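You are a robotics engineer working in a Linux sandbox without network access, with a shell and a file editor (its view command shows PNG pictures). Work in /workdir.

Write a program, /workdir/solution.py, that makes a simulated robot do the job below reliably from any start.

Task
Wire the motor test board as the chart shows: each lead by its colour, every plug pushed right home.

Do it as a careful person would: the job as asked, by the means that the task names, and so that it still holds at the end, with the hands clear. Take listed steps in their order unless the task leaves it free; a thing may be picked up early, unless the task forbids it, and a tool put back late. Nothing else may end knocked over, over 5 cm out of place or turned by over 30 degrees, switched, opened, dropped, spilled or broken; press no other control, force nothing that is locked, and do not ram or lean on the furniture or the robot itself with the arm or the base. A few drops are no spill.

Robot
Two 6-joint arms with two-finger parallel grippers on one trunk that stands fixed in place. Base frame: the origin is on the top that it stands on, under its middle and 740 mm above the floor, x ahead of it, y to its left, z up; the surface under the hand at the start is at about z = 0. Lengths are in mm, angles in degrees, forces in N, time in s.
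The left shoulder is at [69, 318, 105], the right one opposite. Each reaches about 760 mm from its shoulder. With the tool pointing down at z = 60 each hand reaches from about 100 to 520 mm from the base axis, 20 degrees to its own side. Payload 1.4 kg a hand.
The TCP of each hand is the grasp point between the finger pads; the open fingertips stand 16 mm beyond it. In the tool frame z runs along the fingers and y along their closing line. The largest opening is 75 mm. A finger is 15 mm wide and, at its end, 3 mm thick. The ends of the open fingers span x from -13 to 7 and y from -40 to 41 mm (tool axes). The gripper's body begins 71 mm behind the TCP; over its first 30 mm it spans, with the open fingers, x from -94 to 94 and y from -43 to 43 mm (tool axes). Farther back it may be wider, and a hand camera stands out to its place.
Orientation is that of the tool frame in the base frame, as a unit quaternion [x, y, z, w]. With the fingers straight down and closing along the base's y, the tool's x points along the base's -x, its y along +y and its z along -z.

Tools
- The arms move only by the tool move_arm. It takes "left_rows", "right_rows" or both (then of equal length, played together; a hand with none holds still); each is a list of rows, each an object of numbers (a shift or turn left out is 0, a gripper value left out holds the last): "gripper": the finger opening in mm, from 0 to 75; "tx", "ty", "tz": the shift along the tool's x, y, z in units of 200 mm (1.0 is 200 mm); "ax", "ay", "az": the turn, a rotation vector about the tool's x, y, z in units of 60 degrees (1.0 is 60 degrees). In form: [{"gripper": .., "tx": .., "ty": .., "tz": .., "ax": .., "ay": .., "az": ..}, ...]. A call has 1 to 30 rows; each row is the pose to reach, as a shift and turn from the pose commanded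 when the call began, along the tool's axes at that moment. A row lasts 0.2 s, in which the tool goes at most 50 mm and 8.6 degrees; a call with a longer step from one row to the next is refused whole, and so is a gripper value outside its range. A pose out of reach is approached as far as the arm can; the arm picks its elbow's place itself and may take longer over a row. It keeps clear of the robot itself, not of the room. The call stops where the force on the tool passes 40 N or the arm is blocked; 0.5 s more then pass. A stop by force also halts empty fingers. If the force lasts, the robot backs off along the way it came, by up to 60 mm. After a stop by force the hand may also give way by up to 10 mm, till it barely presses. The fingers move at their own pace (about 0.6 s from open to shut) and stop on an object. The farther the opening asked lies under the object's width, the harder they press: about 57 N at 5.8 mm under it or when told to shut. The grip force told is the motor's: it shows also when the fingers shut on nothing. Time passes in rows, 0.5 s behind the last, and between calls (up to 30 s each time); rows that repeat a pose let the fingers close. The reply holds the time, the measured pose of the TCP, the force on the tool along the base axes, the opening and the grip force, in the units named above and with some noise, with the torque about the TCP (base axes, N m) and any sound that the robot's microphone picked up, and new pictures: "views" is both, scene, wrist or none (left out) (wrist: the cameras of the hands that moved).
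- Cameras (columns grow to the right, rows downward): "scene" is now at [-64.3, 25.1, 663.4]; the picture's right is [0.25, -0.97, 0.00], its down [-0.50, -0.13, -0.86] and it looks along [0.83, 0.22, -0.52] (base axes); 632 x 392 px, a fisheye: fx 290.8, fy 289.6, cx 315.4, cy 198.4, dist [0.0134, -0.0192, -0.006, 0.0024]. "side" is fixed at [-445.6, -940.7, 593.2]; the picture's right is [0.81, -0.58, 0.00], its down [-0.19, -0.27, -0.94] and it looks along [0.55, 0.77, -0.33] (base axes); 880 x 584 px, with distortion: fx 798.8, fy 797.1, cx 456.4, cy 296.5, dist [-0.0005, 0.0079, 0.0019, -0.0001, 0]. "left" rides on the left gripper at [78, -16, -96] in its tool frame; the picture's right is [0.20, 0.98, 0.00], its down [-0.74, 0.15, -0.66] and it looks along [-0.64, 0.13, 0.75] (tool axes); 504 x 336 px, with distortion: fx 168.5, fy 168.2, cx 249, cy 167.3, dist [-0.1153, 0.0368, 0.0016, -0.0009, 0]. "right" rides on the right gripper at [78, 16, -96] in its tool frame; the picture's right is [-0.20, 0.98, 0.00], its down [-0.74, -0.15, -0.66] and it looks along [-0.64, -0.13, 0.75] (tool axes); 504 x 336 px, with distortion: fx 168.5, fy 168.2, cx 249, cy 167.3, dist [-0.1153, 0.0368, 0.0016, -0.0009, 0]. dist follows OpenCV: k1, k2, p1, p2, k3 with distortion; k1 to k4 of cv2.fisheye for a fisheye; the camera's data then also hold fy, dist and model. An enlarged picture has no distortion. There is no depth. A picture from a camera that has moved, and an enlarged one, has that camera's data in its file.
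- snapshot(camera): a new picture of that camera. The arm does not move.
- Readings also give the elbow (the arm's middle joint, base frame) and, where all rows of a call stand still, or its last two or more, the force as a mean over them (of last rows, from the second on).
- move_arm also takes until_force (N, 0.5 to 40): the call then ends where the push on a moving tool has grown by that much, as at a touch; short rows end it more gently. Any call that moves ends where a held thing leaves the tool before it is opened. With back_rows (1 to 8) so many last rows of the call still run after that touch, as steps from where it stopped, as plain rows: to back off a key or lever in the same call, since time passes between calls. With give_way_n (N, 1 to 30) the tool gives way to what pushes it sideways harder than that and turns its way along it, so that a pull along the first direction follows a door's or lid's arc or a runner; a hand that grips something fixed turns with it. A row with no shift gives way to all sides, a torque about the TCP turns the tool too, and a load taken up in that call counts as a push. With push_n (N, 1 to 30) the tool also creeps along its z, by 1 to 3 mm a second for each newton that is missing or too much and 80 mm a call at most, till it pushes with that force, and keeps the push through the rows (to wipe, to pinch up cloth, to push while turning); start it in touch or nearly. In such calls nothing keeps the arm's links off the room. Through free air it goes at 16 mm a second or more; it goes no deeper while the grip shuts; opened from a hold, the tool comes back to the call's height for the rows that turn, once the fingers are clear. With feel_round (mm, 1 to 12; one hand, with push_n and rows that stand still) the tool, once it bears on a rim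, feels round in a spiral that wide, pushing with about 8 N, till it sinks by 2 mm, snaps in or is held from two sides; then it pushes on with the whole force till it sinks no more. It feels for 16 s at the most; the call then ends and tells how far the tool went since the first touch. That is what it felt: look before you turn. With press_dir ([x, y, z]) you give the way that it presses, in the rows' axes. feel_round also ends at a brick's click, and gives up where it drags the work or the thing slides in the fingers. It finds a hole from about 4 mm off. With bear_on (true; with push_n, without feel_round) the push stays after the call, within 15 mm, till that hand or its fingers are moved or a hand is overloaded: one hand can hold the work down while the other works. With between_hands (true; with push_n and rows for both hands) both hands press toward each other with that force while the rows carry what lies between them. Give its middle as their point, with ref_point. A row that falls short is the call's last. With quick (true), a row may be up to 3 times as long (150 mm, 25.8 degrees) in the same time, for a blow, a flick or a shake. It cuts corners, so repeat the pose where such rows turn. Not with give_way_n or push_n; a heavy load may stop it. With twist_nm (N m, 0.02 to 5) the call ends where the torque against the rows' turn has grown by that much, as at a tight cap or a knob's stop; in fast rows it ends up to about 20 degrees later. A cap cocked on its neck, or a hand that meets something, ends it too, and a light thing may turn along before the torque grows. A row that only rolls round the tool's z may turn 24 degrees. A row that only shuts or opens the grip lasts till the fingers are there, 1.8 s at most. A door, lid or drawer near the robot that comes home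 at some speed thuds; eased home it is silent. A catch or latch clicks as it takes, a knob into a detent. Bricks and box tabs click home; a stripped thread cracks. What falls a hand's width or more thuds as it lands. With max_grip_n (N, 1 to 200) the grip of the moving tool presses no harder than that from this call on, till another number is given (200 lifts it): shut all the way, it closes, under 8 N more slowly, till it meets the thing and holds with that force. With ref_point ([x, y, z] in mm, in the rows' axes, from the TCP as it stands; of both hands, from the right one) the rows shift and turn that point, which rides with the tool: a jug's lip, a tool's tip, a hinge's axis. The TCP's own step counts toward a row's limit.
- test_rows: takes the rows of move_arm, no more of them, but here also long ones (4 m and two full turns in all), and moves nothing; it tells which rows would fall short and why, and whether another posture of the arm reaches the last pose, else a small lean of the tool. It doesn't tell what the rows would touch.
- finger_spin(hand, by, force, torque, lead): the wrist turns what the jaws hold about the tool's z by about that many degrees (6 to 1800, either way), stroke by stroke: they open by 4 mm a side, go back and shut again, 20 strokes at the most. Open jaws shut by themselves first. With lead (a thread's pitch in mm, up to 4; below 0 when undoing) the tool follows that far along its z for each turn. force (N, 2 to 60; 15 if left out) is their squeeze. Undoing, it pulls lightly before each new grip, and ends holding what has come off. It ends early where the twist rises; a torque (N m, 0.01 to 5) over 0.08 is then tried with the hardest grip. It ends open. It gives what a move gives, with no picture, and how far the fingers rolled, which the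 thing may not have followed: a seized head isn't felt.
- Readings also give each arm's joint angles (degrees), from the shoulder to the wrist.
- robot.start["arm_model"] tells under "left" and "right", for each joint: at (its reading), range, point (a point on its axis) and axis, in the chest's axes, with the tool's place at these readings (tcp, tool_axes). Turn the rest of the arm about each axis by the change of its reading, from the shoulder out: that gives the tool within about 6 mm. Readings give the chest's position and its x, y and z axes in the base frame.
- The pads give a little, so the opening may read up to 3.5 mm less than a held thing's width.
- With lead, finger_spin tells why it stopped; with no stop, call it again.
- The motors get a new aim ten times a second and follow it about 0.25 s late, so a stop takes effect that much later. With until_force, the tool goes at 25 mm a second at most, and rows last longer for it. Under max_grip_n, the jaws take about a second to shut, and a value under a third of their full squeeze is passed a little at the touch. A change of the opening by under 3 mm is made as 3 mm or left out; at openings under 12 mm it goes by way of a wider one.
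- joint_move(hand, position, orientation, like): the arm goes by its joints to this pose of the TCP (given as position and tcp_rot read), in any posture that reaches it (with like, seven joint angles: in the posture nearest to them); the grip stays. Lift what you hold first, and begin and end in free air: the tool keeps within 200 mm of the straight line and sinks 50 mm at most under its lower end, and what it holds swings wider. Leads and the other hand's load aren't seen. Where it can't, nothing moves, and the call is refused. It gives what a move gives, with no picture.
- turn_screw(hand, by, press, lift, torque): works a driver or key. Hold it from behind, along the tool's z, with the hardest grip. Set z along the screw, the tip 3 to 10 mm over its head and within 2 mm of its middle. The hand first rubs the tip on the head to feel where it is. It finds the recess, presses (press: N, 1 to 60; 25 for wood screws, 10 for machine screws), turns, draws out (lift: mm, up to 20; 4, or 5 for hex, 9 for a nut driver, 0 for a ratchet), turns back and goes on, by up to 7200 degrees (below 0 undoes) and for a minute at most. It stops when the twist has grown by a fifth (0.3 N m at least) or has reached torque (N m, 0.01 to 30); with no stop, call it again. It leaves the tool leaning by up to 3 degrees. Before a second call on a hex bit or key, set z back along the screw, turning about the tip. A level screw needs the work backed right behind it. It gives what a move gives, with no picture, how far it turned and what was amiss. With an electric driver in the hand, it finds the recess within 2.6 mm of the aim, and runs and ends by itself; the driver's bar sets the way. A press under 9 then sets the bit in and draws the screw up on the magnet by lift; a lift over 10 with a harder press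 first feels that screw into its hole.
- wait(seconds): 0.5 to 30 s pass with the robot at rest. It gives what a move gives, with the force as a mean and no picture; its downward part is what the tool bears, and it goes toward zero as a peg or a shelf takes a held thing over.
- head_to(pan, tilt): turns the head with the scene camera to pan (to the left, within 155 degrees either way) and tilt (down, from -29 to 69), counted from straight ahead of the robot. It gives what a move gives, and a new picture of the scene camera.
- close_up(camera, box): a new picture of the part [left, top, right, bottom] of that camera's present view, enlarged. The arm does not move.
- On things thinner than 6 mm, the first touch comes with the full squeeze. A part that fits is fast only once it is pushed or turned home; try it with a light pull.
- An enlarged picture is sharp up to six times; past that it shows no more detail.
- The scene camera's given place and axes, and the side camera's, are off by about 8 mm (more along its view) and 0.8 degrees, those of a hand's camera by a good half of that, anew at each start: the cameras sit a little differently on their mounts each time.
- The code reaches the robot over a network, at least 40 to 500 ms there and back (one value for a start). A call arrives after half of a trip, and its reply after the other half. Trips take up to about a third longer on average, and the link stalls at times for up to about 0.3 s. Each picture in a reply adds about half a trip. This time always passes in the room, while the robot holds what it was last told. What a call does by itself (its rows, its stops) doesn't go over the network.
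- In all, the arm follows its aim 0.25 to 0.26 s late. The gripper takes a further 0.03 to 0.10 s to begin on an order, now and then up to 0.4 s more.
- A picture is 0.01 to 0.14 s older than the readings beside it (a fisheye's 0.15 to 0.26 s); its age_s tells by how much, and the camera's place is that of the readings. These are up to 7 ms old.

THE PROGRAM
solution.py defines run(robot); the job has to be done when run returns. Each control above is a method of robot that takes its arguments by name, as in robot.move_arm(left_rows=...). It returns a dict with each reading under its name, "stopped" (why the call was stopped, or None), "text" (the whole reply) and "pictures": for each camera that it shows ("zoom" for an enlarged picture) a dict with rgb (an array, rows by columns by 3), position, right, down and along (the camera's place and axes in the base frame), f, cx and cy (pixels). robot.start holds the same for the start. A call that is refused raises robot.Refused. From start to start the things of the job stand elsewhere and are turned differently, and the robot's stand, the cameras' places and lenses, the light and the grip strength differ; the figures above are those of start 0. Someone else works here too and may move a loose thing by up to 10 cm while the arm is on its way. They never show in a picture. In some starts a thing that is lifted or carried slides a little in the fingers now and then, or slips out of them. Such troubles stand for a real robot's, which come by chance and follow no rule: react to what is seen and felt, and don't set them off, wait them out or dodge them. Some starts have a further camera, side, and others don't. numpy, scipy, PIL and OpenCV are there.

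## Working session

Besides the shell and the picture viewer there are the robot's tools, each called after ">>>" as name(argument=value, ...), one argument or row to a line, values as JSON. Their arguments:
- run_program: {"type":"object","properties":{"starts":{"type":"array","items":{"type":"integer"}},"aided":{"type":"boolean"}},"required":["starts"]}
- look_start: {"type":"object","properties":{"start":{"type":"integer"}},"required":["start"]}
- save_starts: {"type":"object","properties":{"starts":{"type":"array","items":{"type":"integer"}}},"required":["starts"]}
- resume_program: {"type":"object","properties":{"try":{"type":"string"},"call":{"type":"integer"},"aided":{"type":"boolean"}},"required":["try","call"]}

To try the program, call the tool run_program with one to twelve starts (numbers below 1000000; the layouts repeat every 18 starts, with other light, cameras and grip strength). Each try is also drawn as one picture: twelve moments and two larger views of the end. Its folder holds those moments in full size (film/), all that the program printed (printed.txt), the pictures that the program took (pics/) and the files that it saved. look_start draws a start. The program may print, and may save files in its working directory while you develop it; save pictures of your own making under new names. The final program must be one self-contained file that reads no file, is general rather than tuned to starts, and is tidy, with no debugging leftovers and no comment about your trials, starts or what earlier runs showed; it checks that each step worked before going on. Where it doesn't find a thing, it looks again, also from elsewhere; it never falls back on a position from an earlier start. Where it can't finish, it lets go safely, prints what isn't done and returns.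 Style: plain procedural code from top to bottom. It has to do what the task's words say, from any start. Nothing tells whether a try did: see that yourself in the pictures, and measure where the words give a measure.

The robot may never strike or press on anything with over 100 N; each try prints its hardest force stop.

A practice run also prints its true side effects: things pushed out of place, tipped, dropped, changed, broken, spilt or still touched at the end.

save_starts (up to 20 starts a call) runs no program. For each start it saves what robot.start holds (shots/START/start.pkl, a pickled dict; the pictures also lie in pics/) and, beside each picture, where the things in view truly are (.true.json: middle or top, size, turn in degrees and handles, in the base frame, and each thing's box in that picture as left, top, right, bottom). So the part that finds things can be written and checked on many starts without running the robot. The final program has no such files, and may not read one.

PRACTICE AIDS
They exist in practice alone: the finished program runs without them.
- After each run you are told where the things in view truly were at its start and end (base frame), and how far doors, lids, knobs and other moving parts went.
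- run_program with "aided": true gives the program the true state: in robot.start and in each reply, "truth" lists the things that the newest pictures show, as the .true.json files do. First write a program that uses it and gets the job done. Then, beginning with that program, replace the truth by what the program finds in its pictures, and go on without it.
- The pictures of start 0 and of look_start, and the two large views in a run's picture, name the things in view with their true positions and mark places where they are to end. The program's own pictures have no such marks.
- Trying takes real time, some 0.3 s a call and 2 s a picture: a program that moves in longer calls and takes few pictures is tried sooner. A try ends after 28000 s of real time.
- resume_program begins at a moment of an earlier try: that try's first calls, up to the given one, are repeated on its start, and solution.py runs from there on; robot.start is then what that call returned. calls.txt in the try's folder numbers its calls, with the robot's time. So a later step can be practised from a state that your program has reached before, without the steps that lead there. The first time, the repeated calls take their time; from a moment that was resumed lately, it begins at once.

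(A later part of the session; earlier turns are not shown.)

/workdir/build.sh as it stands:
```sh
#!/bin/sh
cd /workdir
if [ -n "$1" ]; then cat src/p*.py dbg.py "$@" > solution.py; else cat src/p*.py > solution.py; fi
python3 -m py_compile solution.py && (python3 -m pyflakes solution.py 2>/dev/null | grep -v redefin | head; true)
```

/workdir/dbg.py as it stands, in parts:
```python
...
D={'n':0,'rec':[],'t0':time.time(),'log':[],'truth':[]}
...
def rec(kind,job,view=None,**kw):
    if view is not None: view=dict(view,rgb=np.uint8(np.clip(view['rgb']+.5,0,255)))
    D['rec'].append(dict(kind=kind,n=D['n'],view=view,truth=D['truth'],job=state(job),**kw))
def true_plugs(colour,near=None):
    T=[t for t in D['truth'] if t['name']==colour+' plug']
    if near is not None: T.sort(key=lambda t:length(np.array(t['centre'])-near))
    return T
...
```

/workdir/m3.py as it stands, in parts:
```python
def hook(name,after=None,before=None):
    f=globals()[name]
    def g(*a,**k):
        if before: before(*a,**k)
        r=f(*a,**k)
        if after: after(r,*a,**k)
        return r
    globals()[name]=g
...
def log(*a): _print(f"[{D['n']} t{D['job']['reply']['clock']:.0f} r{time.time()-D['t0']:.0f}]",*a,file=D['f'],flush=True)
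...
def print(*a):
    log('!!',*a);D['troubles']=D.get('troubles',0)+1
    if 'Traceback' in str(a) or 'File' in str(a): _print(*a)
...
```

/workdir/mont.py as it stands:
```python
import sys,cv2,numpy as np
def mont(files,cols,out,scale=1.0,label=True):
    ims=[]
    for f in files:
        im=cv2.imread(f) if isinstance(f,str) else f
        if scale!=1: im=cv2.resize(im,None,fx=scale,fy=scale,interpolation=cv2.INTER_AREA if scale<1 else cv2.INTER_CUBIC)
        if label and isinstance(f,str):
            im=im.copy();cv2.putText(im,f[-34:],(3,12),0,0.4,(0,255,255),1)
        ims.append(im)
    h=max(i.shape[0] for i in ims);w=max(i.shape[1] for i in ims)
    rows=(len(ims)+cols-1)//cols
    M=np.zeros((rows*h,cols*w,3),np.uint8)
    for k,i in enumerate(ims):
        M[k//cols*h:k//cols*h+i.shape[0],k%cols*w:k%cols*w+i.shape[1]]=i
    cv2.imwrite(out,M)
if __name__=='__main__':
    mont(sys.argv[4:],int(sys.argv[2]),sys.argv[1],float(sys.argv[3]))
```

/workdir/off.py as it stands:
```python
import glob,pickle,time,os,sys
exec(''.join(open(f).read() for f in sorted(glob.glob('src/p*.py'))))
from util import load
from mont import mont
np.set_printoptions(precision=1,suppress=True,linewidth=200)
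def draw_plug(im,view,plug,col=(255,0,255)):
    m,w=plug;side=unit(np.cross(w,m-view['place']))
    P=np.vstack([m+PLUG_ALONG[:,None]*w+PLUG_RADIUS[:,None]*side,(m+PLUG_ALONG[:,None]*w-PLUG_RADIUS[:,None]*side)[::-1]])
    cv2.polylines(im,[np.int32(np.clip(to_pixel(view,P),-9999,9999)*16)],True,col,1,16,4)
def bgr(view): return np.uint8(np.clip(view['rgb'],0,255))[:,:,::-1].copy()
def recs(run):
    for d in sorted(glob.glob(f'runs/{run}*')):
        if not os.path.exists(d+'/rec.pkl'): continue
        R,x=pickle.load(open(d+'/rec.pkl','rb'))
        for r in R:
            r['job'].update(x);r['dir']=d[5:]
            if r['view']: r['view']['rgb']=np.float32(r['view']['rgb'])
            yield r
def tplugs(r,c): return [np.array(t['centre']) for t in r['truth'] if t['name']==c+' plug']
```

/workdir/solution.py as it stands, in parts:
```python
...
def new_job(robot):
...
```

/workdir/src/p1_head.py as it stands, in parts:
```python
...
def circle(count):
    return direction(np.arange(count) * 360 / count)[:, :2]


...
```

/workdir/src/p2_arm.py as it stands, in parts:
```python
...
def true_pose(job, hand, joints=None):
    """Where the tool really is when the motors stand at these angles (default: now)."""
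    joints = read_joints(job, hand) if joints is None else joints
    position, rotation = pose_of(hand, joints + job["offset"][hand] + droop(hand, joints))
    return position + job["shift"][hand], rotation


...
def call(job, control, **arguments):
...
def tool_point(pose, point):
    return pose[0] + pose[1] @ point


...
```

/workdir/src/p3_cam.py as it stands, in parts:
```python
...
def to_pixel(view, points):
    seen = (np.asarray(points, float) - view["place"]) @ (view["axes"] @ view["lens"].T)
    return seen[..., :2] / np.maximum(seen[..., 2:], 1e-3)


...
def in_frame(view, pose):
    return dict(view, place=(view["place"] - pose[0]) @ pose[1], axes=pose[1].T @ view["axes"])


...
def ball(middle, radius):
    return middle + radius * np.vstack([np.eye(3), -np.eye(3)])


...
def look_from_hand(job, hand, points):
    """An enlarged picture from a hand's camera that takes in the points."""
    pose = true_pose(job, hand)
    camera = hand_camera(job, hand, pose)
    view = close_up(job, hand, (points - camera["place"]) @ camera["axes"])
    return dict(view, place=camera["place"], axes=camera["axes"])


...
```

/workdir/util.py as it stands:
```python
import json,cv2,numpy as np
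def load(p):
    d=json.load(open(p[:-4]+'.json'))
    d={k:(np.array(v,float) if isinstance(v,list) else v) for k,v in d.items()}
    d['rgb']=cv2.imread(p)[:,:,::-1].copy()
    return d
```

```bash
cd /workdir; python3 sm.py 026
```

```text
## 026_start0
cal 0.45  | 60 yel>B: anchor l93 90 sw 22 Td OK8.5 | 122 yel>2: l121 put | 139 yel>2: l77 66 sw 26 Td OK8.9 | 186 gre>C: r65 put | 209 gre>C: l65 63 sw 16 Td OK8.8 | 257 gre>3: l99 put | 275 gre>3: l78 66 sw 32 sw 29 Td OK8.4 | 337 blu>A: !!353  fingers did not close on plug alone | 357 blu>A: l98 93 sw 94 sw 93 sw 93 sw 91 sw !!440  plug does not swing put | 447 blu>A: l65 64 sw 24 Td OK8.4 | 494 blu>1: !!504  fingers did not close on plug alone | 508 blu>1:
## 026_start2
cal 0.53  | 70 yel>B: anchor l106 put | 88 yel>B: l60 61 sw 26 Td OK8.3 | 140 yel>2: !!220  no loose yellow plug is in sight | 224 yel>2: !!305  no loose yellow plug is in sight | 309 yel>2: !!392  no loose yellow plug is in sight | 396 yel>2: !!479  no loose yellow plug is in sight | 483 yel>2:
## 026_start6
cal 0.49  | 71 yel>B: l85 83 sw 23 Td OK8.9 | 121 yel>2: l94 81 >>147 ['stopped in row 1 (left hand): the held thing left the tool'] ['next_plug', 'stand_up', 'swing', 'set_grip'] anchor !!148  stopped in row 1 (left hand): held thing left tool; commanded pose is | 152 yel>2: !!212  no loose yellow plug is in sight | 216 yel>2: !!275  no loose yellow plug is in sight | 279 yel>2: !!338  no loose yellow plug is in sight | 342 yel>2:
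## 026_start9
cal 0.62  | 71 yel>B: l78 74 sw 26 Td OK8.4 | 118 yel>2: l90 84 sw 26 Td OK8.6 | 164 gre>C: r71 67 sw 26 Tddd OK8.0 | 231 gre>3: r98 90 sw 31 Td OK8.4 | 275 blu>A: l64 62 sw 26 Td OK8.7 | 320 blu>1: l85 79 sw 22 Td OK8.8 | 365 whi>D: r-69 put | 395 whi>D: r65 65 sw 23 Td OK8.4 | 439 whi>4: r86 86 >>464 ['stopped in row 1 (right hand): the held thing left the tool'] ['stand_up', 'swing', 'press_on'] anchor !!465  stopped in row 1 (right hand): held thing left tool; commanded pose i | 469 whi>4:
```

```bash
cd /workdir && grep -n "" runs/026_start0/log.txt | sed -n '60,130p' | cut -c1-260
```

```text
60:[250 t353 r524]    >> ['heard: snap'] 
61:[253 t356 r535]   push True [ 0.2 -0.9 -8.8] ['snap'] 2.0/0 5.3/12 11.0/18 12.8/22
62:[257 t361 r543] == green ['3']
63:[260 t366 r549]   see 180 [([58, -192, 6], -153, 1.05), ([147, -45, 56], 130, 0.46), ([197, -30, 6], 131, 0.45)]
64:[263 t374 r558]   see 55 [([59, -191, 6], -150, 1.07)]
65:[263 t374 r559]   plan left 242 22 [41. 38. 68. 73. 94. 63.]
66:[270 t383 r569]  picked left [-24.2   0.   14.3] 99 10.1
67:[274 t388 r580]  put down [   9 -143   18]
68:[275 t389 r581] == green ['3']
69:[278 t395 r589]   see 180 [([18, -133, 18], -169, 1.04)]
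70:[281 t402 r596]   see 55 [([18, -132, 18], -167, 1.07)]
71:[281 t402 r596]   plan left 34 22 [31. 38. 69. 82. 84. 38.]
72:[286 t408 r606]  picked left [-7.   0.   8.4] 78 10.1
73:[288 t411 r613]   held [-5.8  0.2  6.9] 66.1 exp 78.2 0.66 10.1 [([72, -31, 61], 42), ([114, -34, 44], 1)]
74:[301 t424 r649]   swung at [ 59 -30  21] 0 24,23,0.3,10.8 22,26,2.0,10.8 22,26,3.4,10.8 20,25,4.5,10.8 17,27,5.2,10.8 9,30,5.1,10.8 2,32,5.0,10.8
75:[302 t424 r650]   held [-6.9 -0.2  5.5] 32.0 exp 23.0 0.76 10.1 [([68, -28, 67], 12), ([114, -34, 44], 1)]
76:[313 t436 r679]   swung at [ 59 -30  21] 0 6,30,0.3,10.8 5,31,2.1,10.8 4,32,3.3,10.8 2,32,4.4,10.8
77:[314 t436 r680]   held [-6.9 -0.2  5.3] 29.1 exp 23.0 0.68 10.1 [([67, -29, 63], 9), ([114, -34, 44], 1)]
78:[319 t441 r691]   held [-6.9 -0.2  5.3] 29.3 exp 29.1 0.78 10.1 [([40, -38, 53], 1), ([114, -34, 44], 1)]
79:[319 t441 r691]   touch az -23 hinge [-7.7 -0.1  6.9] socket off [-1.5  1.1] 0.51
80:[328 t450 r706]   down [ 0.3  0.9 -1.6]
81:[330 t452 r711]    >> ['heard: snap'] 
82:[333 t456 r720]   push True [ 0.5  0.6 -8.4] ['snap'] 1.6/6 5.3/11 10.9/19 16.0/19
83:[337 t461 r724] == blue ['A', '1']
84:[340 t467 r730]   see 360 [([145, 388, 6], -90, 0.81), ([187, 385, 6], -91, 0.79)]
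85:[342 t468 r732]   see 180 [([146, 388, 6], -93, 0.92), ([187, 385, 6], -94, 0.91)]
86:[345 t474 r737]   see 55 [([186, 384, 6], -94, 1.07), ([145, 386, 7], -93, 1.06)]
87:[345 t474 r738]   plan left 92 22 [-40.  50.  46.  73.  90.  58.]
88:[348 t478 r740]   see 55 [([185, 388, 6], -93, 1.09), ([144, 390, 6], -94, 1.08)]
89:[348 t478 r740]   plan left 172 16 [-45.  54.  42.  78.  78.  67.]
90:[353 t483 r745] !! blue lead: the fingers did not close on the plug alone
91:[357 t488 r748] == blue ['A', '1']
92:[360 t492 r754]   see 180 [([149, 389, 6], -92, 0.94), ([187, 385, 6], -93, 0.93)]
93:[363 t498 r761]   see 55 [([147, 388, 6], -92, 1.02), ([184, 384, 6], -95, 1.0)]
94:[363 t498 r761]   plan left 171 16 [-39.  51.  44.  70.  90.  31.]
95:[368 t505 r769]  picked left [-8.2  0.   9.2] 98 10.1
96:[370 t512 r784]  laid [100 263  30]
97:[372 t515 r791]   held [-7.2 -0.1  9.8] 92.7 exp 97.7 0.74 10.1 [([76, 93, 55], 55), ([139, 200, 9], 74)]
98:[385 t528 r820]   swung at [59 90 21] 0 24,18,1.3,10.8 23,28,2.3,10.8 18,27,2.5,10.8 7,25,1.5,10.8 -4,29,0.6,10.8
99:[386 t528 r821]   held [-7.6 -0.  10.9] 94.4 exp 23.0 0.72 10.1 [([55, 92, 70], 76), ([139, 203, 9], 77)]
100:[398 t542 r851]   swung at [59 90 21] 0 24,21,1.1,10.8 23,25,2.8,10.8 17,27,1.7,10.8 6,25,1.0,10.8 -2,31,0.5,10.8
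101:[399 t542 r852]   held [-8.1  0.1 11.5] 92.9 exp 23.0 0.74 10.1 [([54, 92, 69], 75), ([139, 204, 9], 77)]
102:[411 t556 r898]   swung at [59 90 21] 0 24,23,1.6,10.8 24,27,2.8,10.8 23,27,3.9,10.8 21,28,4.2,10.8 8,25,2.0,10.8 -5,28,0.9,10.8
103:[412 t556 r899]   held [-8.5  0.1 12. ] 93.2 exp 23.0 0.75 10.1 [([51, 92, 69], 74), ([139, 204, 8], 77)]
104:[423 t569 r935]   swung at [59 90 21] 0 24,24,1.8,10.8 23,27,2.8,10.8 19,27,2.5,10.8 10,26,1.6,10.8 -1,28,0.7,10.8
105:[424 t569 r936]   held [-8.8  0.1 12.1] 91.4 exp 23.0 0.76 10.1 [([54, 92, 70], 71), ([139, 205, 7], 82)]
106:[440 t585 r995]   swung at [59 90 21] 0 25,22,1.3,10.8 23,26,2.5,10.8 22,28,3.5,10.8 21,29,3.9,10.8 19,30,4.3,10.8 18,31,4.5,10.8 14,32,4.2,10.8 8,32,3.4,11.2 -0,32,3.1,10.8
107:[440 t585 r995] !! blue lead: the plug does not swing
108:[446 t597 r1028]  put down [ 50 250   6]
109:[447 t598 r1029] == blue ['A', '1']
110:[450 t604 r1036]   see 180 [([75, 240, 6], -51, 1.07), ([33, 236, 7], 4, 0.58)]
111:[453 t610 r1045]   see 55 [([76, 242, 6], -54, 1.08), ([35, 238, 6], 3, 0.39)]
112:[453 t610 r1046]   plan left 0 28 [-43.  20. 103.  58.  66.  82.]
113:[458 t616 r1057]  picked left [-6.9  0.   7.4] 65 10.1
114:[460 t626 r1079]  laid [100 263  30]
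115:[462 t629 r1087]   held [-6.1 -0.1  7.8] 64.0 exp 64.6 0.81 10.1 [([109, 190, 7], 83), ([73, 93, 62], 44)]
116:[474 t641 r1125]   swung at [59 90 21] 0 19,24,0.0,10.8 17,29,1.6,10.8 16,30,2.7,10.8 14,30,3.9,10.8 5,31,3.6,10.8 -1,33,3.2,10.8
117:[475 t641 r1126]   held [-6.5 -0.2  6.7] 23.7 exp 23.0 0.69 10.1 [([109, 193, 6], 90), ([66, 92, 68], 2)]
118:[478 t644 r1135]   held [-6.5 -0.2  6.7] 23.7 exp 23.7 0.65 10.1 [([108, 194, 6], 90), ([116, 125, 53], 0)]
119:[478 t644 r1135]   touch az 2 hinge [-6.2 -0.3  6.1] socket off [-4.2  2.4] 0.5
120:[485 t651 r1150]   down [ 0.1 -1.4 -1.8]
121:[487 t654 r1157]    >> ['heard: snap'] 
122:[490 t657 r1168]   push True [ 0.2  1.  -8.4] ['snap'] 1.8/4 5.1/11 11.1/16 13.2/21
123:[494 t662 r1179] == blue ['1']
124:[497 t666 r1184]   see 180 [([110, 189, 7], -159, 0.89)]
125:[500 t672 r1192]   see 55 [([109, 190, 7], -162, 1.0)]
126:[500 t672 r1192]   plan left 269 28 [-22.  29.  83.  66.  73.  -5.]
127:[504 t677 r1199] !! blue lead: the fingers did not close on the plug alone
128:[508 t681 r1206] == blue ['1']
```

```bash
cd /workdir && sed -n '18,34p' runs/026_start6/log.txt | cut -c1-300; echo; grep -n -A14 "== white \['4'\]" runs/026_start9/log.txt | cut -c1-300; echo; grep -B8 -A3 "held thing" runs/025_start0/log.txt | cut -c1-300 | head -30; sed -n '140,150p' runs/026_start6/calls.txt | cut -c1-300; sed -n '452,466p' runs/026_start9/calls.txt | cut -c1-300
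```

```text
[117 t187 r198]   push True [-0.6 -1.5 -8.9] ['snap'] 0.7/2 6.5/13 12.9/18 15.9/20
[121 t192 r204] == yellow ['2']
[124 t201 r215]   see 180 [([44, 197, 6], 138, 0.6)]
[127 t209 r224]   see 55 [([41, 198, 7], 132, 0.86)]
[127 t209 r225]   plan left 73 28 [ 30.  16.  99.  56.  83. -42.]
[133 t217 r234]  picked left [-9.   0.   9.3] 94 10.1
[135 t222 r245]   held [-3.8  0.6 10. ] 80.8 exp 94.0 0.64 10.1 [([114, 41, 44], 1), ([71, 35, 51], 44)]
[147 t238 r283]    >> ['stopped in row 1 (left hand): the held thing left the tool; the commanded pose is now the measured one'] ['next_plug', 'stand_up', 'swing', 'set_grip']
[147 t238 r283]   anchor left [ 0.5  0.3 -0.2  1.  -0.9  0.5]
[148 t238 r284] !! yellow lead: stopped in row 1 (left hand): the held thing left the tool; the commanded pose is now the measured one
[152 t243 r288] == yellow ['2']
[155 t250 r295]   see 180 []
[157 t252 r298]   see 360 []
[159 t254 r301]   see 360 []
[161 t257 r305]   see 360 []
[163 t260 r309]   see 360 []
[165 t262 r312]   see 360 []

119:[439 t620 r1113] == white ['4']
120-[442 t625 r1122]   see 180 [([116, -226, 9], -71, 0.67)]
121-[446 t635 r1132]   see 55 [([116, -231, 6], -80, 1.08)]
122-[446 t635 r1133]   plan right 21 28 [ 19.  26.  86.  67.  95. -90.]
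123-[451 t642 r1143]  picked right [-6.8  0.   7.4] 86 10.4
124-[453 t647 r1160]   held [-5.6  0.6  7.9] 86.1 exp 85.8 0.56 10.4 []
125-[464 t660 r1197]    >> ['stopped in row 1 (right hand): the held thing left the tool; the commanded pose is now the measured one'] ['stand_up', 'swing', 'press_on']
126-[464 t660 r1197]   anchor right [-0.2  0.6 -0.5  0.6 -0.7  0. ]
127-[465 t660 r1199] !! white lead: stopped in row 1 (right hand): the held thing left the tool; the commanded pose is now the measured one
128:[469 t665 r1202] == white ['4']

[298 t433 r507]   see 55 [([66, -165, 18], -41, 0.81)]
[306 t441 r515]  picked left [2.6 0.  8. ] -91 10.1
[310 t448 r528]  put down [   8 -142   18]
[311 t449 r528] == green ['3']
[315 t460 r538]   see 180 [([11, -148, 18], -107, 0.98)]
[318 t466 r542]   see 55 [([13, -147, 18], -108, 1.08)]
[323 t472 r549]  picked left [-6.8  0.   8.9] 75 10.5
[325 t477 r560]   held [-6.4 -0.1  9. ] 75.0 exp 75.3 0.72 10.5 [([75, -33, 59], 56), ([115, -35, 44], 3)]
[337 t489 r586]    >> move_arm ['stopped in row 1 (left hand): the held thing left the tool; the commanded pose is now the measured one']
[337 t489 r586] !! green lead: stopped in row 1 (left hand): the held thing left the tool; the commanded pose is now the measured one
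[341 t494 r589] == green ['3']
140 229.9 s move_arm
141 231.3 s move_arm
142 232.3 s move_arm
143 233.3 s move_arm
144 234.2 s move_arm
145 235.2 s move_arm
146 236.2 s move_arm
147 237.6 s move_arm
148 238.5 s joint_move
149 239.4 s move_arm
150 240.6 s move_arm
452 647.3 s move_arm
453 647.4 s close_up
454 648.9 s move_arm
455 649.7 s move_arm
456 650.9 s move_arm
457 652.2 s move_arm
458 653.8 s move_arm
459 654.8 s move_arm
460 655.6 s move_arm
461 656.4 s move_arm
462 657.2 s move_arm
463 658.0 s move_arm
464 659.7 s move_arm
465 660.5 s joint_move
466 661.3 s move_arm
```

```bash
cd /workdir && grep -h "swung at" runs/02[3-6]*/log.txt | cut -c1-220 | sed 's/\[[0-9]* t[0-9]* r[0-9]*\]//' | head -60
```

```text
   swung at [59 30 22] 0
   swung at [59 30 22] 0
   swung at [59 30 22] 0
   swung at [59 30 22] 0
   swung at [59 30 22] 0
   swung at [59 30 22] 0
   swung at [59 30 22] 0
   swung at [59 30 22] 0
   swung at [59 30 22] 0
   swung at [59 30 22] 0
   swung at [59 30 22] 0
   swung at [59 30 22] 0
   swung at [59 30 22] 0
   swung at [59 30 22] 0
   swung at [59 30 22] 0
   swung at [59 30 22] 0
   swung at [59 30 22] 0
   swung at [59 30 22] 0
   swung at [59 30 22] 0
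   swung at [59 30 22] 0
   swung at [59 30 22] 0
   swung at [59 30 22] 0
   swung at [59 30 22] 0
   swung at [ 59 -30  22] 0
   swung at [ 59 -30  22] 0
   swung at [ 59 -30  22] 0
   swung at [ 59 -30  22] 0
   swung at [ 59 -30  22] 0
   swung at [ 59 -30  22] 0
   swung at [ 59 -30  22] 0
   swung at [ 59 -30  22] 0
   swung at [ 59 -30  22] 0
   swung at [59 30 22] -6
   swung at [59 30 22] -6
   swung at [59 30 22] -6
   swung at [ 59 -30  22] -6
   swung at [59 30 22] 1
   swung at [59 30 22] 1
   swung at [59 30 22] 1
   swung at [59 30 22] 1
   swung at [59 30 22] 1
   swung at [59 30 22] 1
   swung at [59 30 22] 1
   swung at [59 30 22] 1
   swung at [59 30 22] 1
   swung at [59 30 22] 1
   swung at [59 30 22] 1
   swung at [59 30 22] 1
   swung at [59 30 22] 1
   swung at [59 30 22] 1
   swung at [59 30 22] 1
   swung at [ 59 -30  22] 1
   swung at [ 59 -30  22] 1
   swung at [ 59 -30  22] 1
   swung at [59 30 22] -1
   swung at [59 30 22] -1
   swung at [59 30 22] -1
   swung at [59 30 22] -1
   swung at [59 30 22] -1
   swung at [59 30 22] -1
```

```bash
cd /workdir && grep -h "swung at" runs/02[56]*/log.txt | cut -c1-220 | sed 's/\[[0-9]* t[0-9]* r[0-9]*\]//' | head -50; python3 - <<'E'
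import pickle
for d,a,b in(('026_start6',136,149),('026_start9',454,466)):
    L=pickle.load(open(f'/workdir/runs/{d}/log.pkl','rb'))
    print([(l[0],l[2]) for l in L if a<=l[0]<=b])
E
ls runs/026_start6 runs/026_start6/film
```

```text
   swung at [59 30 21] 0 18,26,0.6 17,28,2.0 16,29,3.3 12,30,4.1 5,32,4.0 -1,31,3.6
   swung at [59 30 21] 0 30,28,0.3 21,22,0.7 19,26,0.7 16,27,2.0 13,29,3.2 7,30,3.5 1,31,3.6
   swung at [ 59 -30  21] 0 20,23,-0.3 15,28,1.4 12,29,2.5 6,31,3.1 1,32,3.7
   swung at [59 30 21] 1 23,17,1.1 20,23,1.9 12,26,1.6 4,32,1.2 1,32,1.9
   swung at [59 30 21] 1 5,27,0.4 1,28,1.4
   swung at [59 30 21] 1 20,14,-0.1 15,18,1.4 8,26,1.7 -1,30,2.0
   swung at [59 30 21] -1 22,15,-0.8 19,26,-0.1 16,28,1.8 13,29,2.7 7,29,3.0 0,32,2.6
   swung at [59 30 21] -1 18,16,0.1 13,19,1.6 6,26,2.1 -1,30,2.5
   swung at [59 30 21] -1 10,25,0.2 3,26,1.5 -2,26,2.0
   swung at [59 30 21] -1 27,20,-0.4 23,20,2.0 19,20,2.5 17,23,3.5 6,27,2.3 1,30,2.4
   swung at [59 30 21] -1 10,24,0.6 2,24,1.3
   swung at [59 30 21] -1 10,24,0.4 2,25,1.0
   swung at [59 30 21] -1 29,18,3.5 27,22,5.0 25,23,6.3 23,24,6.9 10,25,4.7 6,30,5.4 -2,32,4.5
   swung at [59 30 21] 0 22,21,1.3,10.8 19,28,2.0,10.8 18,29,2.8,10.8 16,31,3.5,10.8 11,32,3.4,10.8 3,31,2.9,10.8 -2,32,2.7,10.8
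   swung at [59 30 21] 0 23,19,0.6,10.8 21,24,2.0,10.8 20,26,3.4,10.8 18,27,4.6,10.8 13,29,5.2,10.8 7,31,4.6,10.8 1,32,3.8,10.8
   swung at [ 59 -30  21] 0 21,25,0.7,11.2 19,25,2.0,11.2 15,27,2.7,10.8 10,28,3.4,10.8 2,29,2.9,10.8
   swung at [ 59 -30  21] 0 24,23,0.3,10.8 22,26,2.0,10.8 22,26,3.4,10.8 20,25,4.5,10.8 17,27,5.2,10.8 9,30,5.1,10.8 2,32,5.0,10.8
   swung at [ 59 -30  21] 0 6,30,0.3,10.8 5,31,2.1,10.8 4,32,3.3,10.8 2,32,4.4,10.8
   swung at [59 90 21] 0 24,18,1.3,10.8 23,28,2.3,10.8 18,27,2.5,10.8 7,25,1.5,10.8 -4,29,0.6,10.8
   swung at [59 90 21] 0 24,21,1.1,10.8 23,25,2.8,10.8 17,27,1.7,10.8 6,25,1.0,10.8 -2,31,0.5,10.8
   swung at [59 90 21] 0 24,23,1.6,10.8 24,27,2.8,10.8 23,27,3.9,10.8 21,28,4.2,10.8 8,25,2.0,10.8 -5,28,0.9,10.8
   swung at [59 90 21] 0 24,24,1.8,10.8 23,27,2.8,10.8 19,27,2.5,10.8 10,26,1.6,10.8 -1,28,0.7,10.8
   swung at [59 90 21] 0 25,22,1.3,10.8 23,26,2.5,10.8 22,28,3.5,10.8 21,29,3.9,10.8 19,30,4.3,10.8 18,31,4.5,10.8 14,32,4.2,10.8 8,32,3.4,11.2 -0,32,3.1,10.8
   swung at [59 90 21] 0 19,24,0.0,10.8 17,29,1.6,10.8 16,30,2.7,10.8 14,30,3.9,10.8 5,31,3.6,10.8 -1,33,3.2,10.8
   swung at [59 30 21] -6 17,22,0.2,10.9 15,28,1.8,10.9 12,30,3.0,10.9 4,30,2.7,10.9 0,31,1.6,10.9
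   swung at [59 30 21] 1 23,17,0.1,11.3 22,25,1.9,11.5 20,27,2.9,11.5 11,29,2.0,11.1 2,30,1.7,10.9
   swung at [59 30 21] -1 23,17,-0.6,11.2 20,25,0.8,10.9 17,27,1.6,10.9 10,29,1.9,10.9 4,30,2.5,10.9 -2,30,1.9,10.9
   swung at [59 30 21] -1 24,17,1.0,10.7 22,22,2.1,10.7 18,26,2.5,10.7 13,29,2.7,10.9 10,31,3.6,10.9 7,32,3.8,10.9 -1,32,3.1,10.9
   swung at [ 59 -30  21] -1 21,19,-0.3,11.4 18,27,1.1,11.7 14,28,2.1,11.7 7,28,2.2,11.7 -0,30,1.7,11.2
   swung at [ 59 -30  21] -1 25,20,1.5,10.9 21,23,2.2,10.9 17,31,2.3,10.9 14,31,2.8,10.9 11,32,3.1,10.9 3,31,3.0,10.9 -1,32,3.0,10.9
   swung at [59 90 21] -1 18,18,-0.6,11.7 16,31,0.7,11.7 15,30,2.1,11.7 13,30,3.4,11.7 7,29,3.8,11.7 0,31,3.9,11.7
   swung at [59 90 21] -1 23,17,-0.2,10.9 21,24,1.7,10.9 20,26,3.1,10.9 17,28,4.1,10.9 12,29,4.4,10.9 3,29,3.7,10.9 -3,31,3.4,10.9
   swung at [ 59 -90  21] -1 20,19,0.3,11.2 15,26,1.3,10.9 10,28,1.9,10.9 4,31,2.3,10.9 -2,31,2.4,10.9
[(136, 5.3), (137, 2.3), (138, 3.3), (139, 3.8), (140, 4.4), (141, 4.0), (142, 2.7), (143, 2.1), (144, 2.1), (145, 2.2), (146, 2.2), (147, 2.8), (148, 1.2), (149, 0.8)]
[(454, 4.3), (455, 2.5), (456, 4.0), (457, 3.6), (458, 4.2), (459, 2.6), (460, 3.0), (461, 3.2), (462, 2.6), (463, 2.8), (464, 4.3), (465, 1.3), (466, 0.6)]
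runs/026_start6:
calls.txt
film
film.png
job121.pkl
job152.pkl
job216.pkl
job279.pkl
job342.pkl
job71.pkl
log.pkl
log.txt
pics
printed.txt
rec.pkl
solution.py

runs/026_start6/film:
00_0s.png
01_183s.png
02_315s.png
03_373s.png
04_402s.png
05_435s.png
06_460s.png
07_486s.png
08_495s.png
09_513s.png
10_529s.png
11_546s.png
```

```bash
cd /workdir && cat > t1.py <<'E'
from off import *
ims=[]
for run,n in(('026_start6',155),('026_start2',143)):
    for r in recs(run):
        if r['kind']=='head' and abs(r['n']-n)<=1:
            im=bgr(r['view']);print(r['n'],im.shape,[(t['centre'],t.get('tilt'),t.get('turn')) for t in r['truth'] if t['name']=='yellow plug'],r['job']['board'])
            for p in tplugs(r,'yellow'): cv2.circle(im,tuple(np.int32(to_pixel(r['view'],p))),25,(255,0,255),1)
            ims.append(im)
for run in('026_start9','026_start0'):
    ims+=[bgr(r['view']) for r in recs(run) if r['kind']=='end']
mont(ims,2,'v/a.png',1.0)
E
python3 t1.py
```

```text
155 (632, 632, 3) [([438.0, -25.0, 44.0], 0, None), ([390.0, -31.0, 21.0], 70, None)] [324.8 -68.1   0.9]
143 (632, 632, 3) [([373.0, 240.0, 10.0], 69, None), ([436.0, 76.0, 44.0], 1, None)] [310.3  47.8  -6.1]
```

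View /workdir/v/a.png

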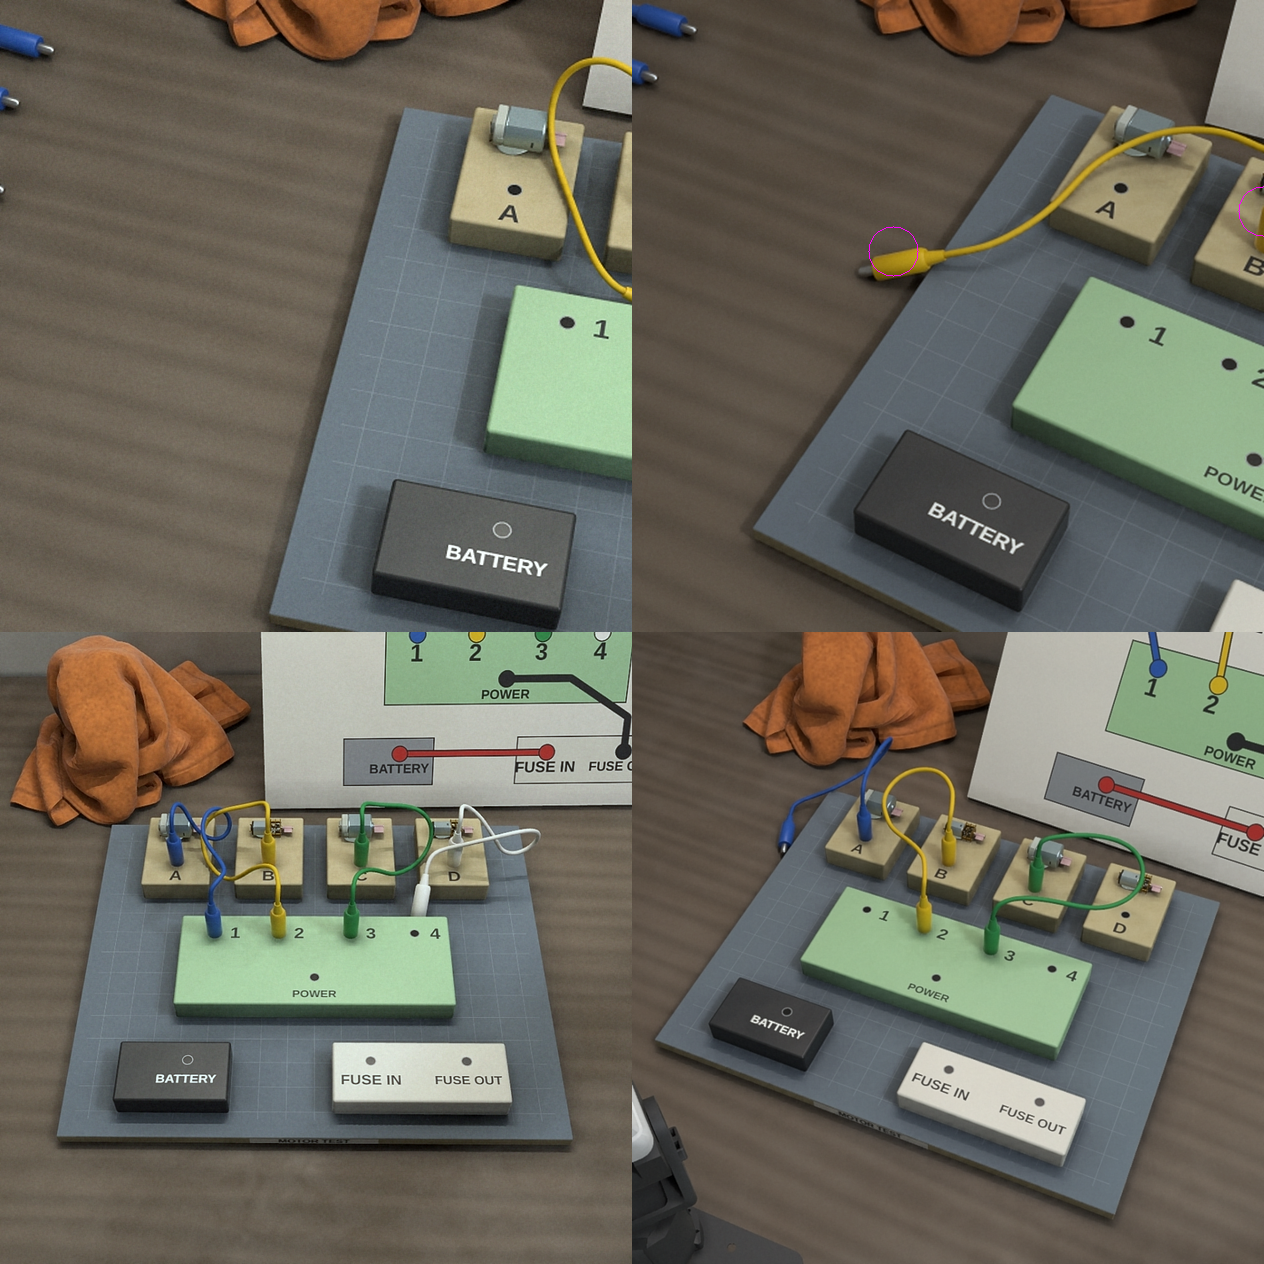

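```bash
cd /workdir && cat > m4.py <<'E'
def peek(r,job,h,p):
    pose=true_pose(job,h)
    v=in_frame(look_from_hand(job,h,ball(tool_point(pose,np.array([6,0,16.])),32)),pose)
    call(job,'snapshot',camera=h)
    rec('peek',job,v,hand=h,colour=D['c'])
    log('   peek',D['steps'][-1],job['reply'][h+'_grasp_force'],job['reply'][h+'_ft_force'],[((np.array(t['centre'])-pose[0])@pose[1],t.get('tilt')) for t in true_plugs(D['c'],pose[0])[:1]])
hook('press_on',peek)
def stop(*a): raise Enough
hook('stand_up',stop)
TROUBLES=1
E
./build.sh m3.py m4.py
```

```text
(no output)
```

>>> resume_program(
  try="026_start9",
  call=439,
  aided=true,
)

```text
start 9: the program crashed; ended at 620 s after 0 calls; force stops 0; side effects: none; picture: runs/027_start9/film.png
truly, at the start (base frame, mm): red lead middle [155.0, 516.0, 3.0]; red plug middle [153.0, 432.0, 6.0], turned 12.0 degrees; red plug middle [194.0, 441.0, 6.0], turned -167.0 degrees; black lead middle [312.0, 469.0, 3.0]; black plug middle [271.0, 395.0, 6.0], turned -15.0 degrees; black plug middle [312.0, 385.0, 6.0], turned 166.0 degrees; blue lead middle [490.0, 428.0, 3.0]; blue plug middle [466.0, 347.0, 6.0], turned -3.0 degrees; blue plug middle [508.0, 345.0, 6.0], turned 178.0 degrees; yellow lead middle [505.0, 489.0, 4.0]; yellow plug middle [482.0, 407.0, 6.0], turned -7.0 degrees; yellow plug middle [523.0, 406.0, 6.0], turned -2.0 degrees; green lead middle [454.0, -535.0, 3.0]; green plug middle [434.0, -453.0, 6.0], turned -180.0 degrees; green plug middle [476.0, -453.0, 6.0], turned -1.0 degrees; white lead middle [568.0, -617.0, 3.0]
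truly, at the end (base frame, mm): red lead middle [155.0, 516.0, 3.0]; red plug middle [153.0, 432.0, 6.0], turned 12.0 degrees; red plug middle [194.0, 441.0, 6.0], turned -167.0 degrees; black lead middle [312.0, 469.0, 3.0]; black plug middle [271.0, 395.0, 6.0], turned -15.0 degrees; black plug middle [312.0, 385.0, 6.0], turned 166.0 degrees; blue lead middle [451.0, 73.0, 67.0]; blue plug middle [458.0, 100.0, 44.0], turned 145.0 degrees; blue plug middle [384.0, 65.0, 44.0], turned 167.0 degrees; yellow lead middle [443.0, 44.0, 63.0]; yellow plug middle [457.0, 24.0, 44.0], turned 168.0 degrees; yellow plug middle [383.0, 15.0, 44.0], turned -19.0 degrees; green lead middle [444.0, -72.0, 63.0]; green plug middle [456.0, -52.0, 44.0], turned 12.0 degrees; green plug middle [382.0, -41.0, 44.0], turned -110.0 degrees; white lead middle [436.0, -152.0, 41.0]
Traceback (most recent call last):
  File "solution.py", line 1541, in run
    job=new_job(robot) if robot.start['clock']<0.5 else restore(robot)
                                                        ~~~~~~~^^^^^^^
  File "solution.py", line 1539, in restore
    job['robot']=robot;D['n']=n;print('restored',f);return job
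                                ~~~~~^^^^^^^^^^^^^^
  File "solution.py", line 1560, in print
    log('!!',*a);D['troubles']=D.get('troubles',0)+1
    ~~~^^^^^^^^^
  File "solution.py", line 1557, in log
    def log(*a): _print(f"[{D['n']} t{D['job']['reply']['clock']:.0f} r{time.time()-D['t0']:.0f}]",*a,file=D['f'],flush=True)
                                      ~^^^^^^^
KeyError: 'job'
```

>>> resume_program(
  try="026_start6",
  call=121,
  aided=true,
)

```text
start 6: the program crashed; ended at 192 s after 0 calls; force stops 0; side effects: none; picture: runs/028_start6/film.png
truly, at the start (base frame, mm): red lead middle [220.0, 514.0, 3.0]; red plug middle [183.0, 438.0, 6.0], turned -13.0 degrees; red plug middle [224.0, 430.0, 6.0], turned 168.0 degrees; black lead middle [384.0, 409.0, 3.0]; black plug middle [357.0, 329.0, 6.0], turned -5.0 degrees; black plug middle [399.0, 325.0, 6.0], turned 176.0 degrees; blue lead middle [464.0, 413.0, 3.0]; blue plug middle [458.0, 338.0, 6.0], turned -7.0 degrees; blue plug middle [500.0, 333.0, 6.0], turned 173.0 degrees; yellow lead middle [485.0, 550.0, 3.0]; yellow plug middle [451.0, 473.0, 6.0], turned 97.0 degrees; yellow plug middle [493.0, 466.0, 6.0], turned 172.0 degrees; green lead middle [435.0, -514.0, 3.0]; green plug middle [408.0, -434.0, 6.0], turned -175.0 degrees; green plug middle [450.0, -430.0, 6.0], turned 4.0 degrees; white lead middle [602.0, -539.0, 3.0]
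truly, at the end (base frame, mm): red lead middle [220.0, 514.0, 3.0]; red plug middle [183.0, 438.0, 6.0], turned -13.0 degrees; red plug middle [224.0, 430.0, 6.0], turned 168.0 degrees; black lead middle [384.0, 409.0, 3.0]; black plug middle [357.0, 329.0, 6.0], turned -5.0 degrees; black plug middle [399.0, 325.0, 6.0], turned 176.0 degrees; blue lead middle [465.0, 413.0, 3.0]; blue plug middle [458.0, 338.0, 6.0], turned -7.0 degrees; blue plug middle [500.0, 333.0, 6.0], turned 172.0 degrees; yellow lead middle [442.0, 41.0, 49.0]; yellow plug middle [438.0, -25.0, 44.0], turned 118.0 degrees; yellow plug middle [361.0, 134.0, 7.0], turned 28.0 degrees; green lead middle [435.0, -514.0, 3.0]; green plug middle [408.0, -434.0, 6.0], turned -175.0 degrees; green plug middle [450.0, -430.0, 6.0], turned 4.0 degrees; white lead middle [602.0, -539.0, 3.0]
Traceback (most recent call last):
  File "solution.py", line 1541, in run
    job=new_job(robot) if robot.start['clock']<0.5 else restore(robot)
                                                        ~~~~~~~^^^^^^^
  File "solution.py", line 1539, in restore
    job['robot']=robot;D['n']=n;print('restored',f);return job
                                ~~~~~^^^^^^^^^^^^^^
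  File "solution.py", line 1560, in print
    log('!!',*a);D['troubles']=D.get('troubles',0)+1
    ~~~^^^^^^^^^
  File "solution.py", line 1557, in log
    def log(*a): _print(f"[{D['n']} t{D['job']['reply']['clock']:.0f} r{time.time()-D['t0']:.0f}]",*a,file=D['f'],flush=True)
                                      ~^^^^^^^
KeyError: 'job'
```

```bash
cd /workdir && sed -i "s/job\['robot'\]=robot;D\['n'\]=n;print('restored',f);return job/job={**new_job_keys(),**job,'robot':robot};D['n']=n;return job/" dbg.py && cat >> dbg.py <<'E'
def new_job_keys():
    class R: start=pickle.load(open('/workdir/shots/0/start.pkl','rb'))
    return new_job(R)
E
./build.sh m3.py m4.py; python3 -c "
import solution as s
print(list(s.new_job_keys()))"
```

```text
['robot', 'reply', 'sounds', 'seated', 'last seen', 'mistaken', 'failed grasps', 'busy', 'held', 'chart', 'walls', 'heaps', 'eye', 'offset', 'shift', 'mount', 'balance', 'command', 'whole', 'camera']
```

>>> resume_program(
  try="026_start9",
  call=439,
  aided=true,
)

```text
start 9: the program ran to its end; ended at 674 s after 49 calls; force stops 0; side effects: patch white b is still touched; patch white is still touched; picture: runs/029_start9/film.png
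truly, at the start (base frame, mm): red lead middle [155.0, 516.0, 3.0]; red plug middle [153.0, 432.0, 6.0], turned 12.0 degrees; red plug middle [194.0, 441.0, 6.0], turned -167.0 degrees; black lead middle [312.0, 469.0, 3.0]; black plug middle [271.0, 395.0, 6.0], turned -15.0 degrees; black plug middle [312.0, 385.0, 6.0], turned 166.0 degrees; blue lead middle [490.0, 428.0, 3.0]; blue plug middle [466.0, 347.0, 6.0], turned -3.0 degrees; blue plug middle [508.0, 345.0, 6.0], turned 178.0 degrees; yellow lead middle [505.0, 489.0, 4.0]; yellow plug middle [482.0, 407.0, 6.0], turned -7.0 degrees; yellow plug middle [523.0, 406.0, 6.0], turned -2.0 degrees; green lead middle [454.0, -535.0, 3.0]; green plug middle [434.0, -453.0, 6.0], turned -180.0 degrees; green plug middle [476.0, -453.0, 6.0], turned -1.0 degrees; white lead middle [568.0, -617.0, 3.0]
truly, at the end (base frame, mm): red lead middle [155.0, 516.0, 3.0]; red plug middle [153.0, 432.0, 6.0], turned 12.0 degrees; red plug middle [194.0, 441.0, 6.0], turned -167.0 degrees; black lead middle [312.0, 469.0, 3.0]; black plug middle [271.0, 395.0, 6.0], turned -15.0 degrees; black plug middle [312.0, 385.0, 6.0], turned 166.0 degrees; blue lead middle [434.0, -71.0, 67.0]; blue plug middle [451.0, -50.0, 44.0], turned 120.0 degrees; blue plug middle [369.0, -51.0, 44.0], turned 142.0 degrees; yellow lead middle [414.0, -95.0, 63.0]; yellow plug middle [418.0, -119.0, 44.0], turned 143.0 degrees; yellow plug middle [347.0, -95.0, 44.0], turned -44.0 degrees; green lead middle [365.0, -200.0, 63.0]; green plug middle [385.0, -187.0, 44.0], turned -13.0 degrees; green plug middle [323.0, -146.0, 44.0], turned -135.0 degrees; white lead middle [284.0, -366.0, 115.0]
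7 seated 0 troubles 102 s
```

>>> resume_program(
  try="026_start6",
  call=121,
  aided=true,
)

```text
start 6: the program ran to its end; ended at 253 s after 45 calls; force stops 0; side effects: rig board was pushed out of place; patch yellow b is still touched; patch yellow is still touched; picture: runs/030_start6/film.png
truly, at the start (base frame, mm): red lead middle [220.0, 514.0, 3.0]; red plug middle [183.0, 438.0, 6.0], turned -13.0 degrees; red plug middle [224.0, 430.0, 6.0], turned 168.0 degrees; black lead middle [384.0, 409.0, 3.0]; black plug middle [357.0, 329.0, 6.0], turned -5.0 degrees; black plug middle [399.0, 325.0, 6.0], turned 176.0 degrees; blue lead middle [464.0, 413.0, 3.0]; blue plug middle [458.0, 338.0, 6.0], turned -7.0 degrees; blue plug middle [500.0, 333.0, 6.0], turned 173.0 degrees; yellow lead middle [485.0, 550.0, 3.0]; yellow plug middle [451.0, 473.0, 6.0], turned 97.0 degrees; yellow plug middle [493.0, 466.0, 6.0], turned 172.0 degrees; green lead middle [435.0, -514.0, 3.0]; green plug middle [408.0, -434.0, 6.0], turned -175.0 degrees; green plug middle [450.0, -430.0, 6.0], turned 4.0 degrees; white lead middle [602.0, -539.0, 3.0]
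truly, at the end (base frame, mm): red lead middle [220.0, 514.0, 3.0]; red plug middle [183.0, 438.0, 6.0], turned -13.0 degrees; red plug middle [224.0, 430.0, 6.0], turned 168.0 degrees; black lead middle [379.0, 475.0, 3.0]; black plug middle [299.0, 445.0, 6.0], turned 121.0 degrees; black plug middle [312.0, 436.0, 6.0], turned 106.0 degrees; blue lead middle [465.0, 413.0, 3.0]; blue plug middle [458.0, 338.0, 6.0], turned -7.0 degrees; blue plug middle [500.0, 333.0, 6.0], turned 172.0 degrees; yellow lead middle [283.0, 384.0, 115.0]; yellow plug middle [352.0, 285.0, 45.0], turned 157.0 degrees; yellow plug middle [206.0, 453.0, 135.0], turned 71.0 degrees; green lead middle [435.0, -514.0, 3.0]; green plug middle [408.0, -434.0, 6.0], turned -175.0 degrees; green plug middle [450.0, -430.0, 6.0], turned 4.0 degrees; white lead middle [602.0, -539.0, 3.0]
1 seated 0 troubles 91 s
```

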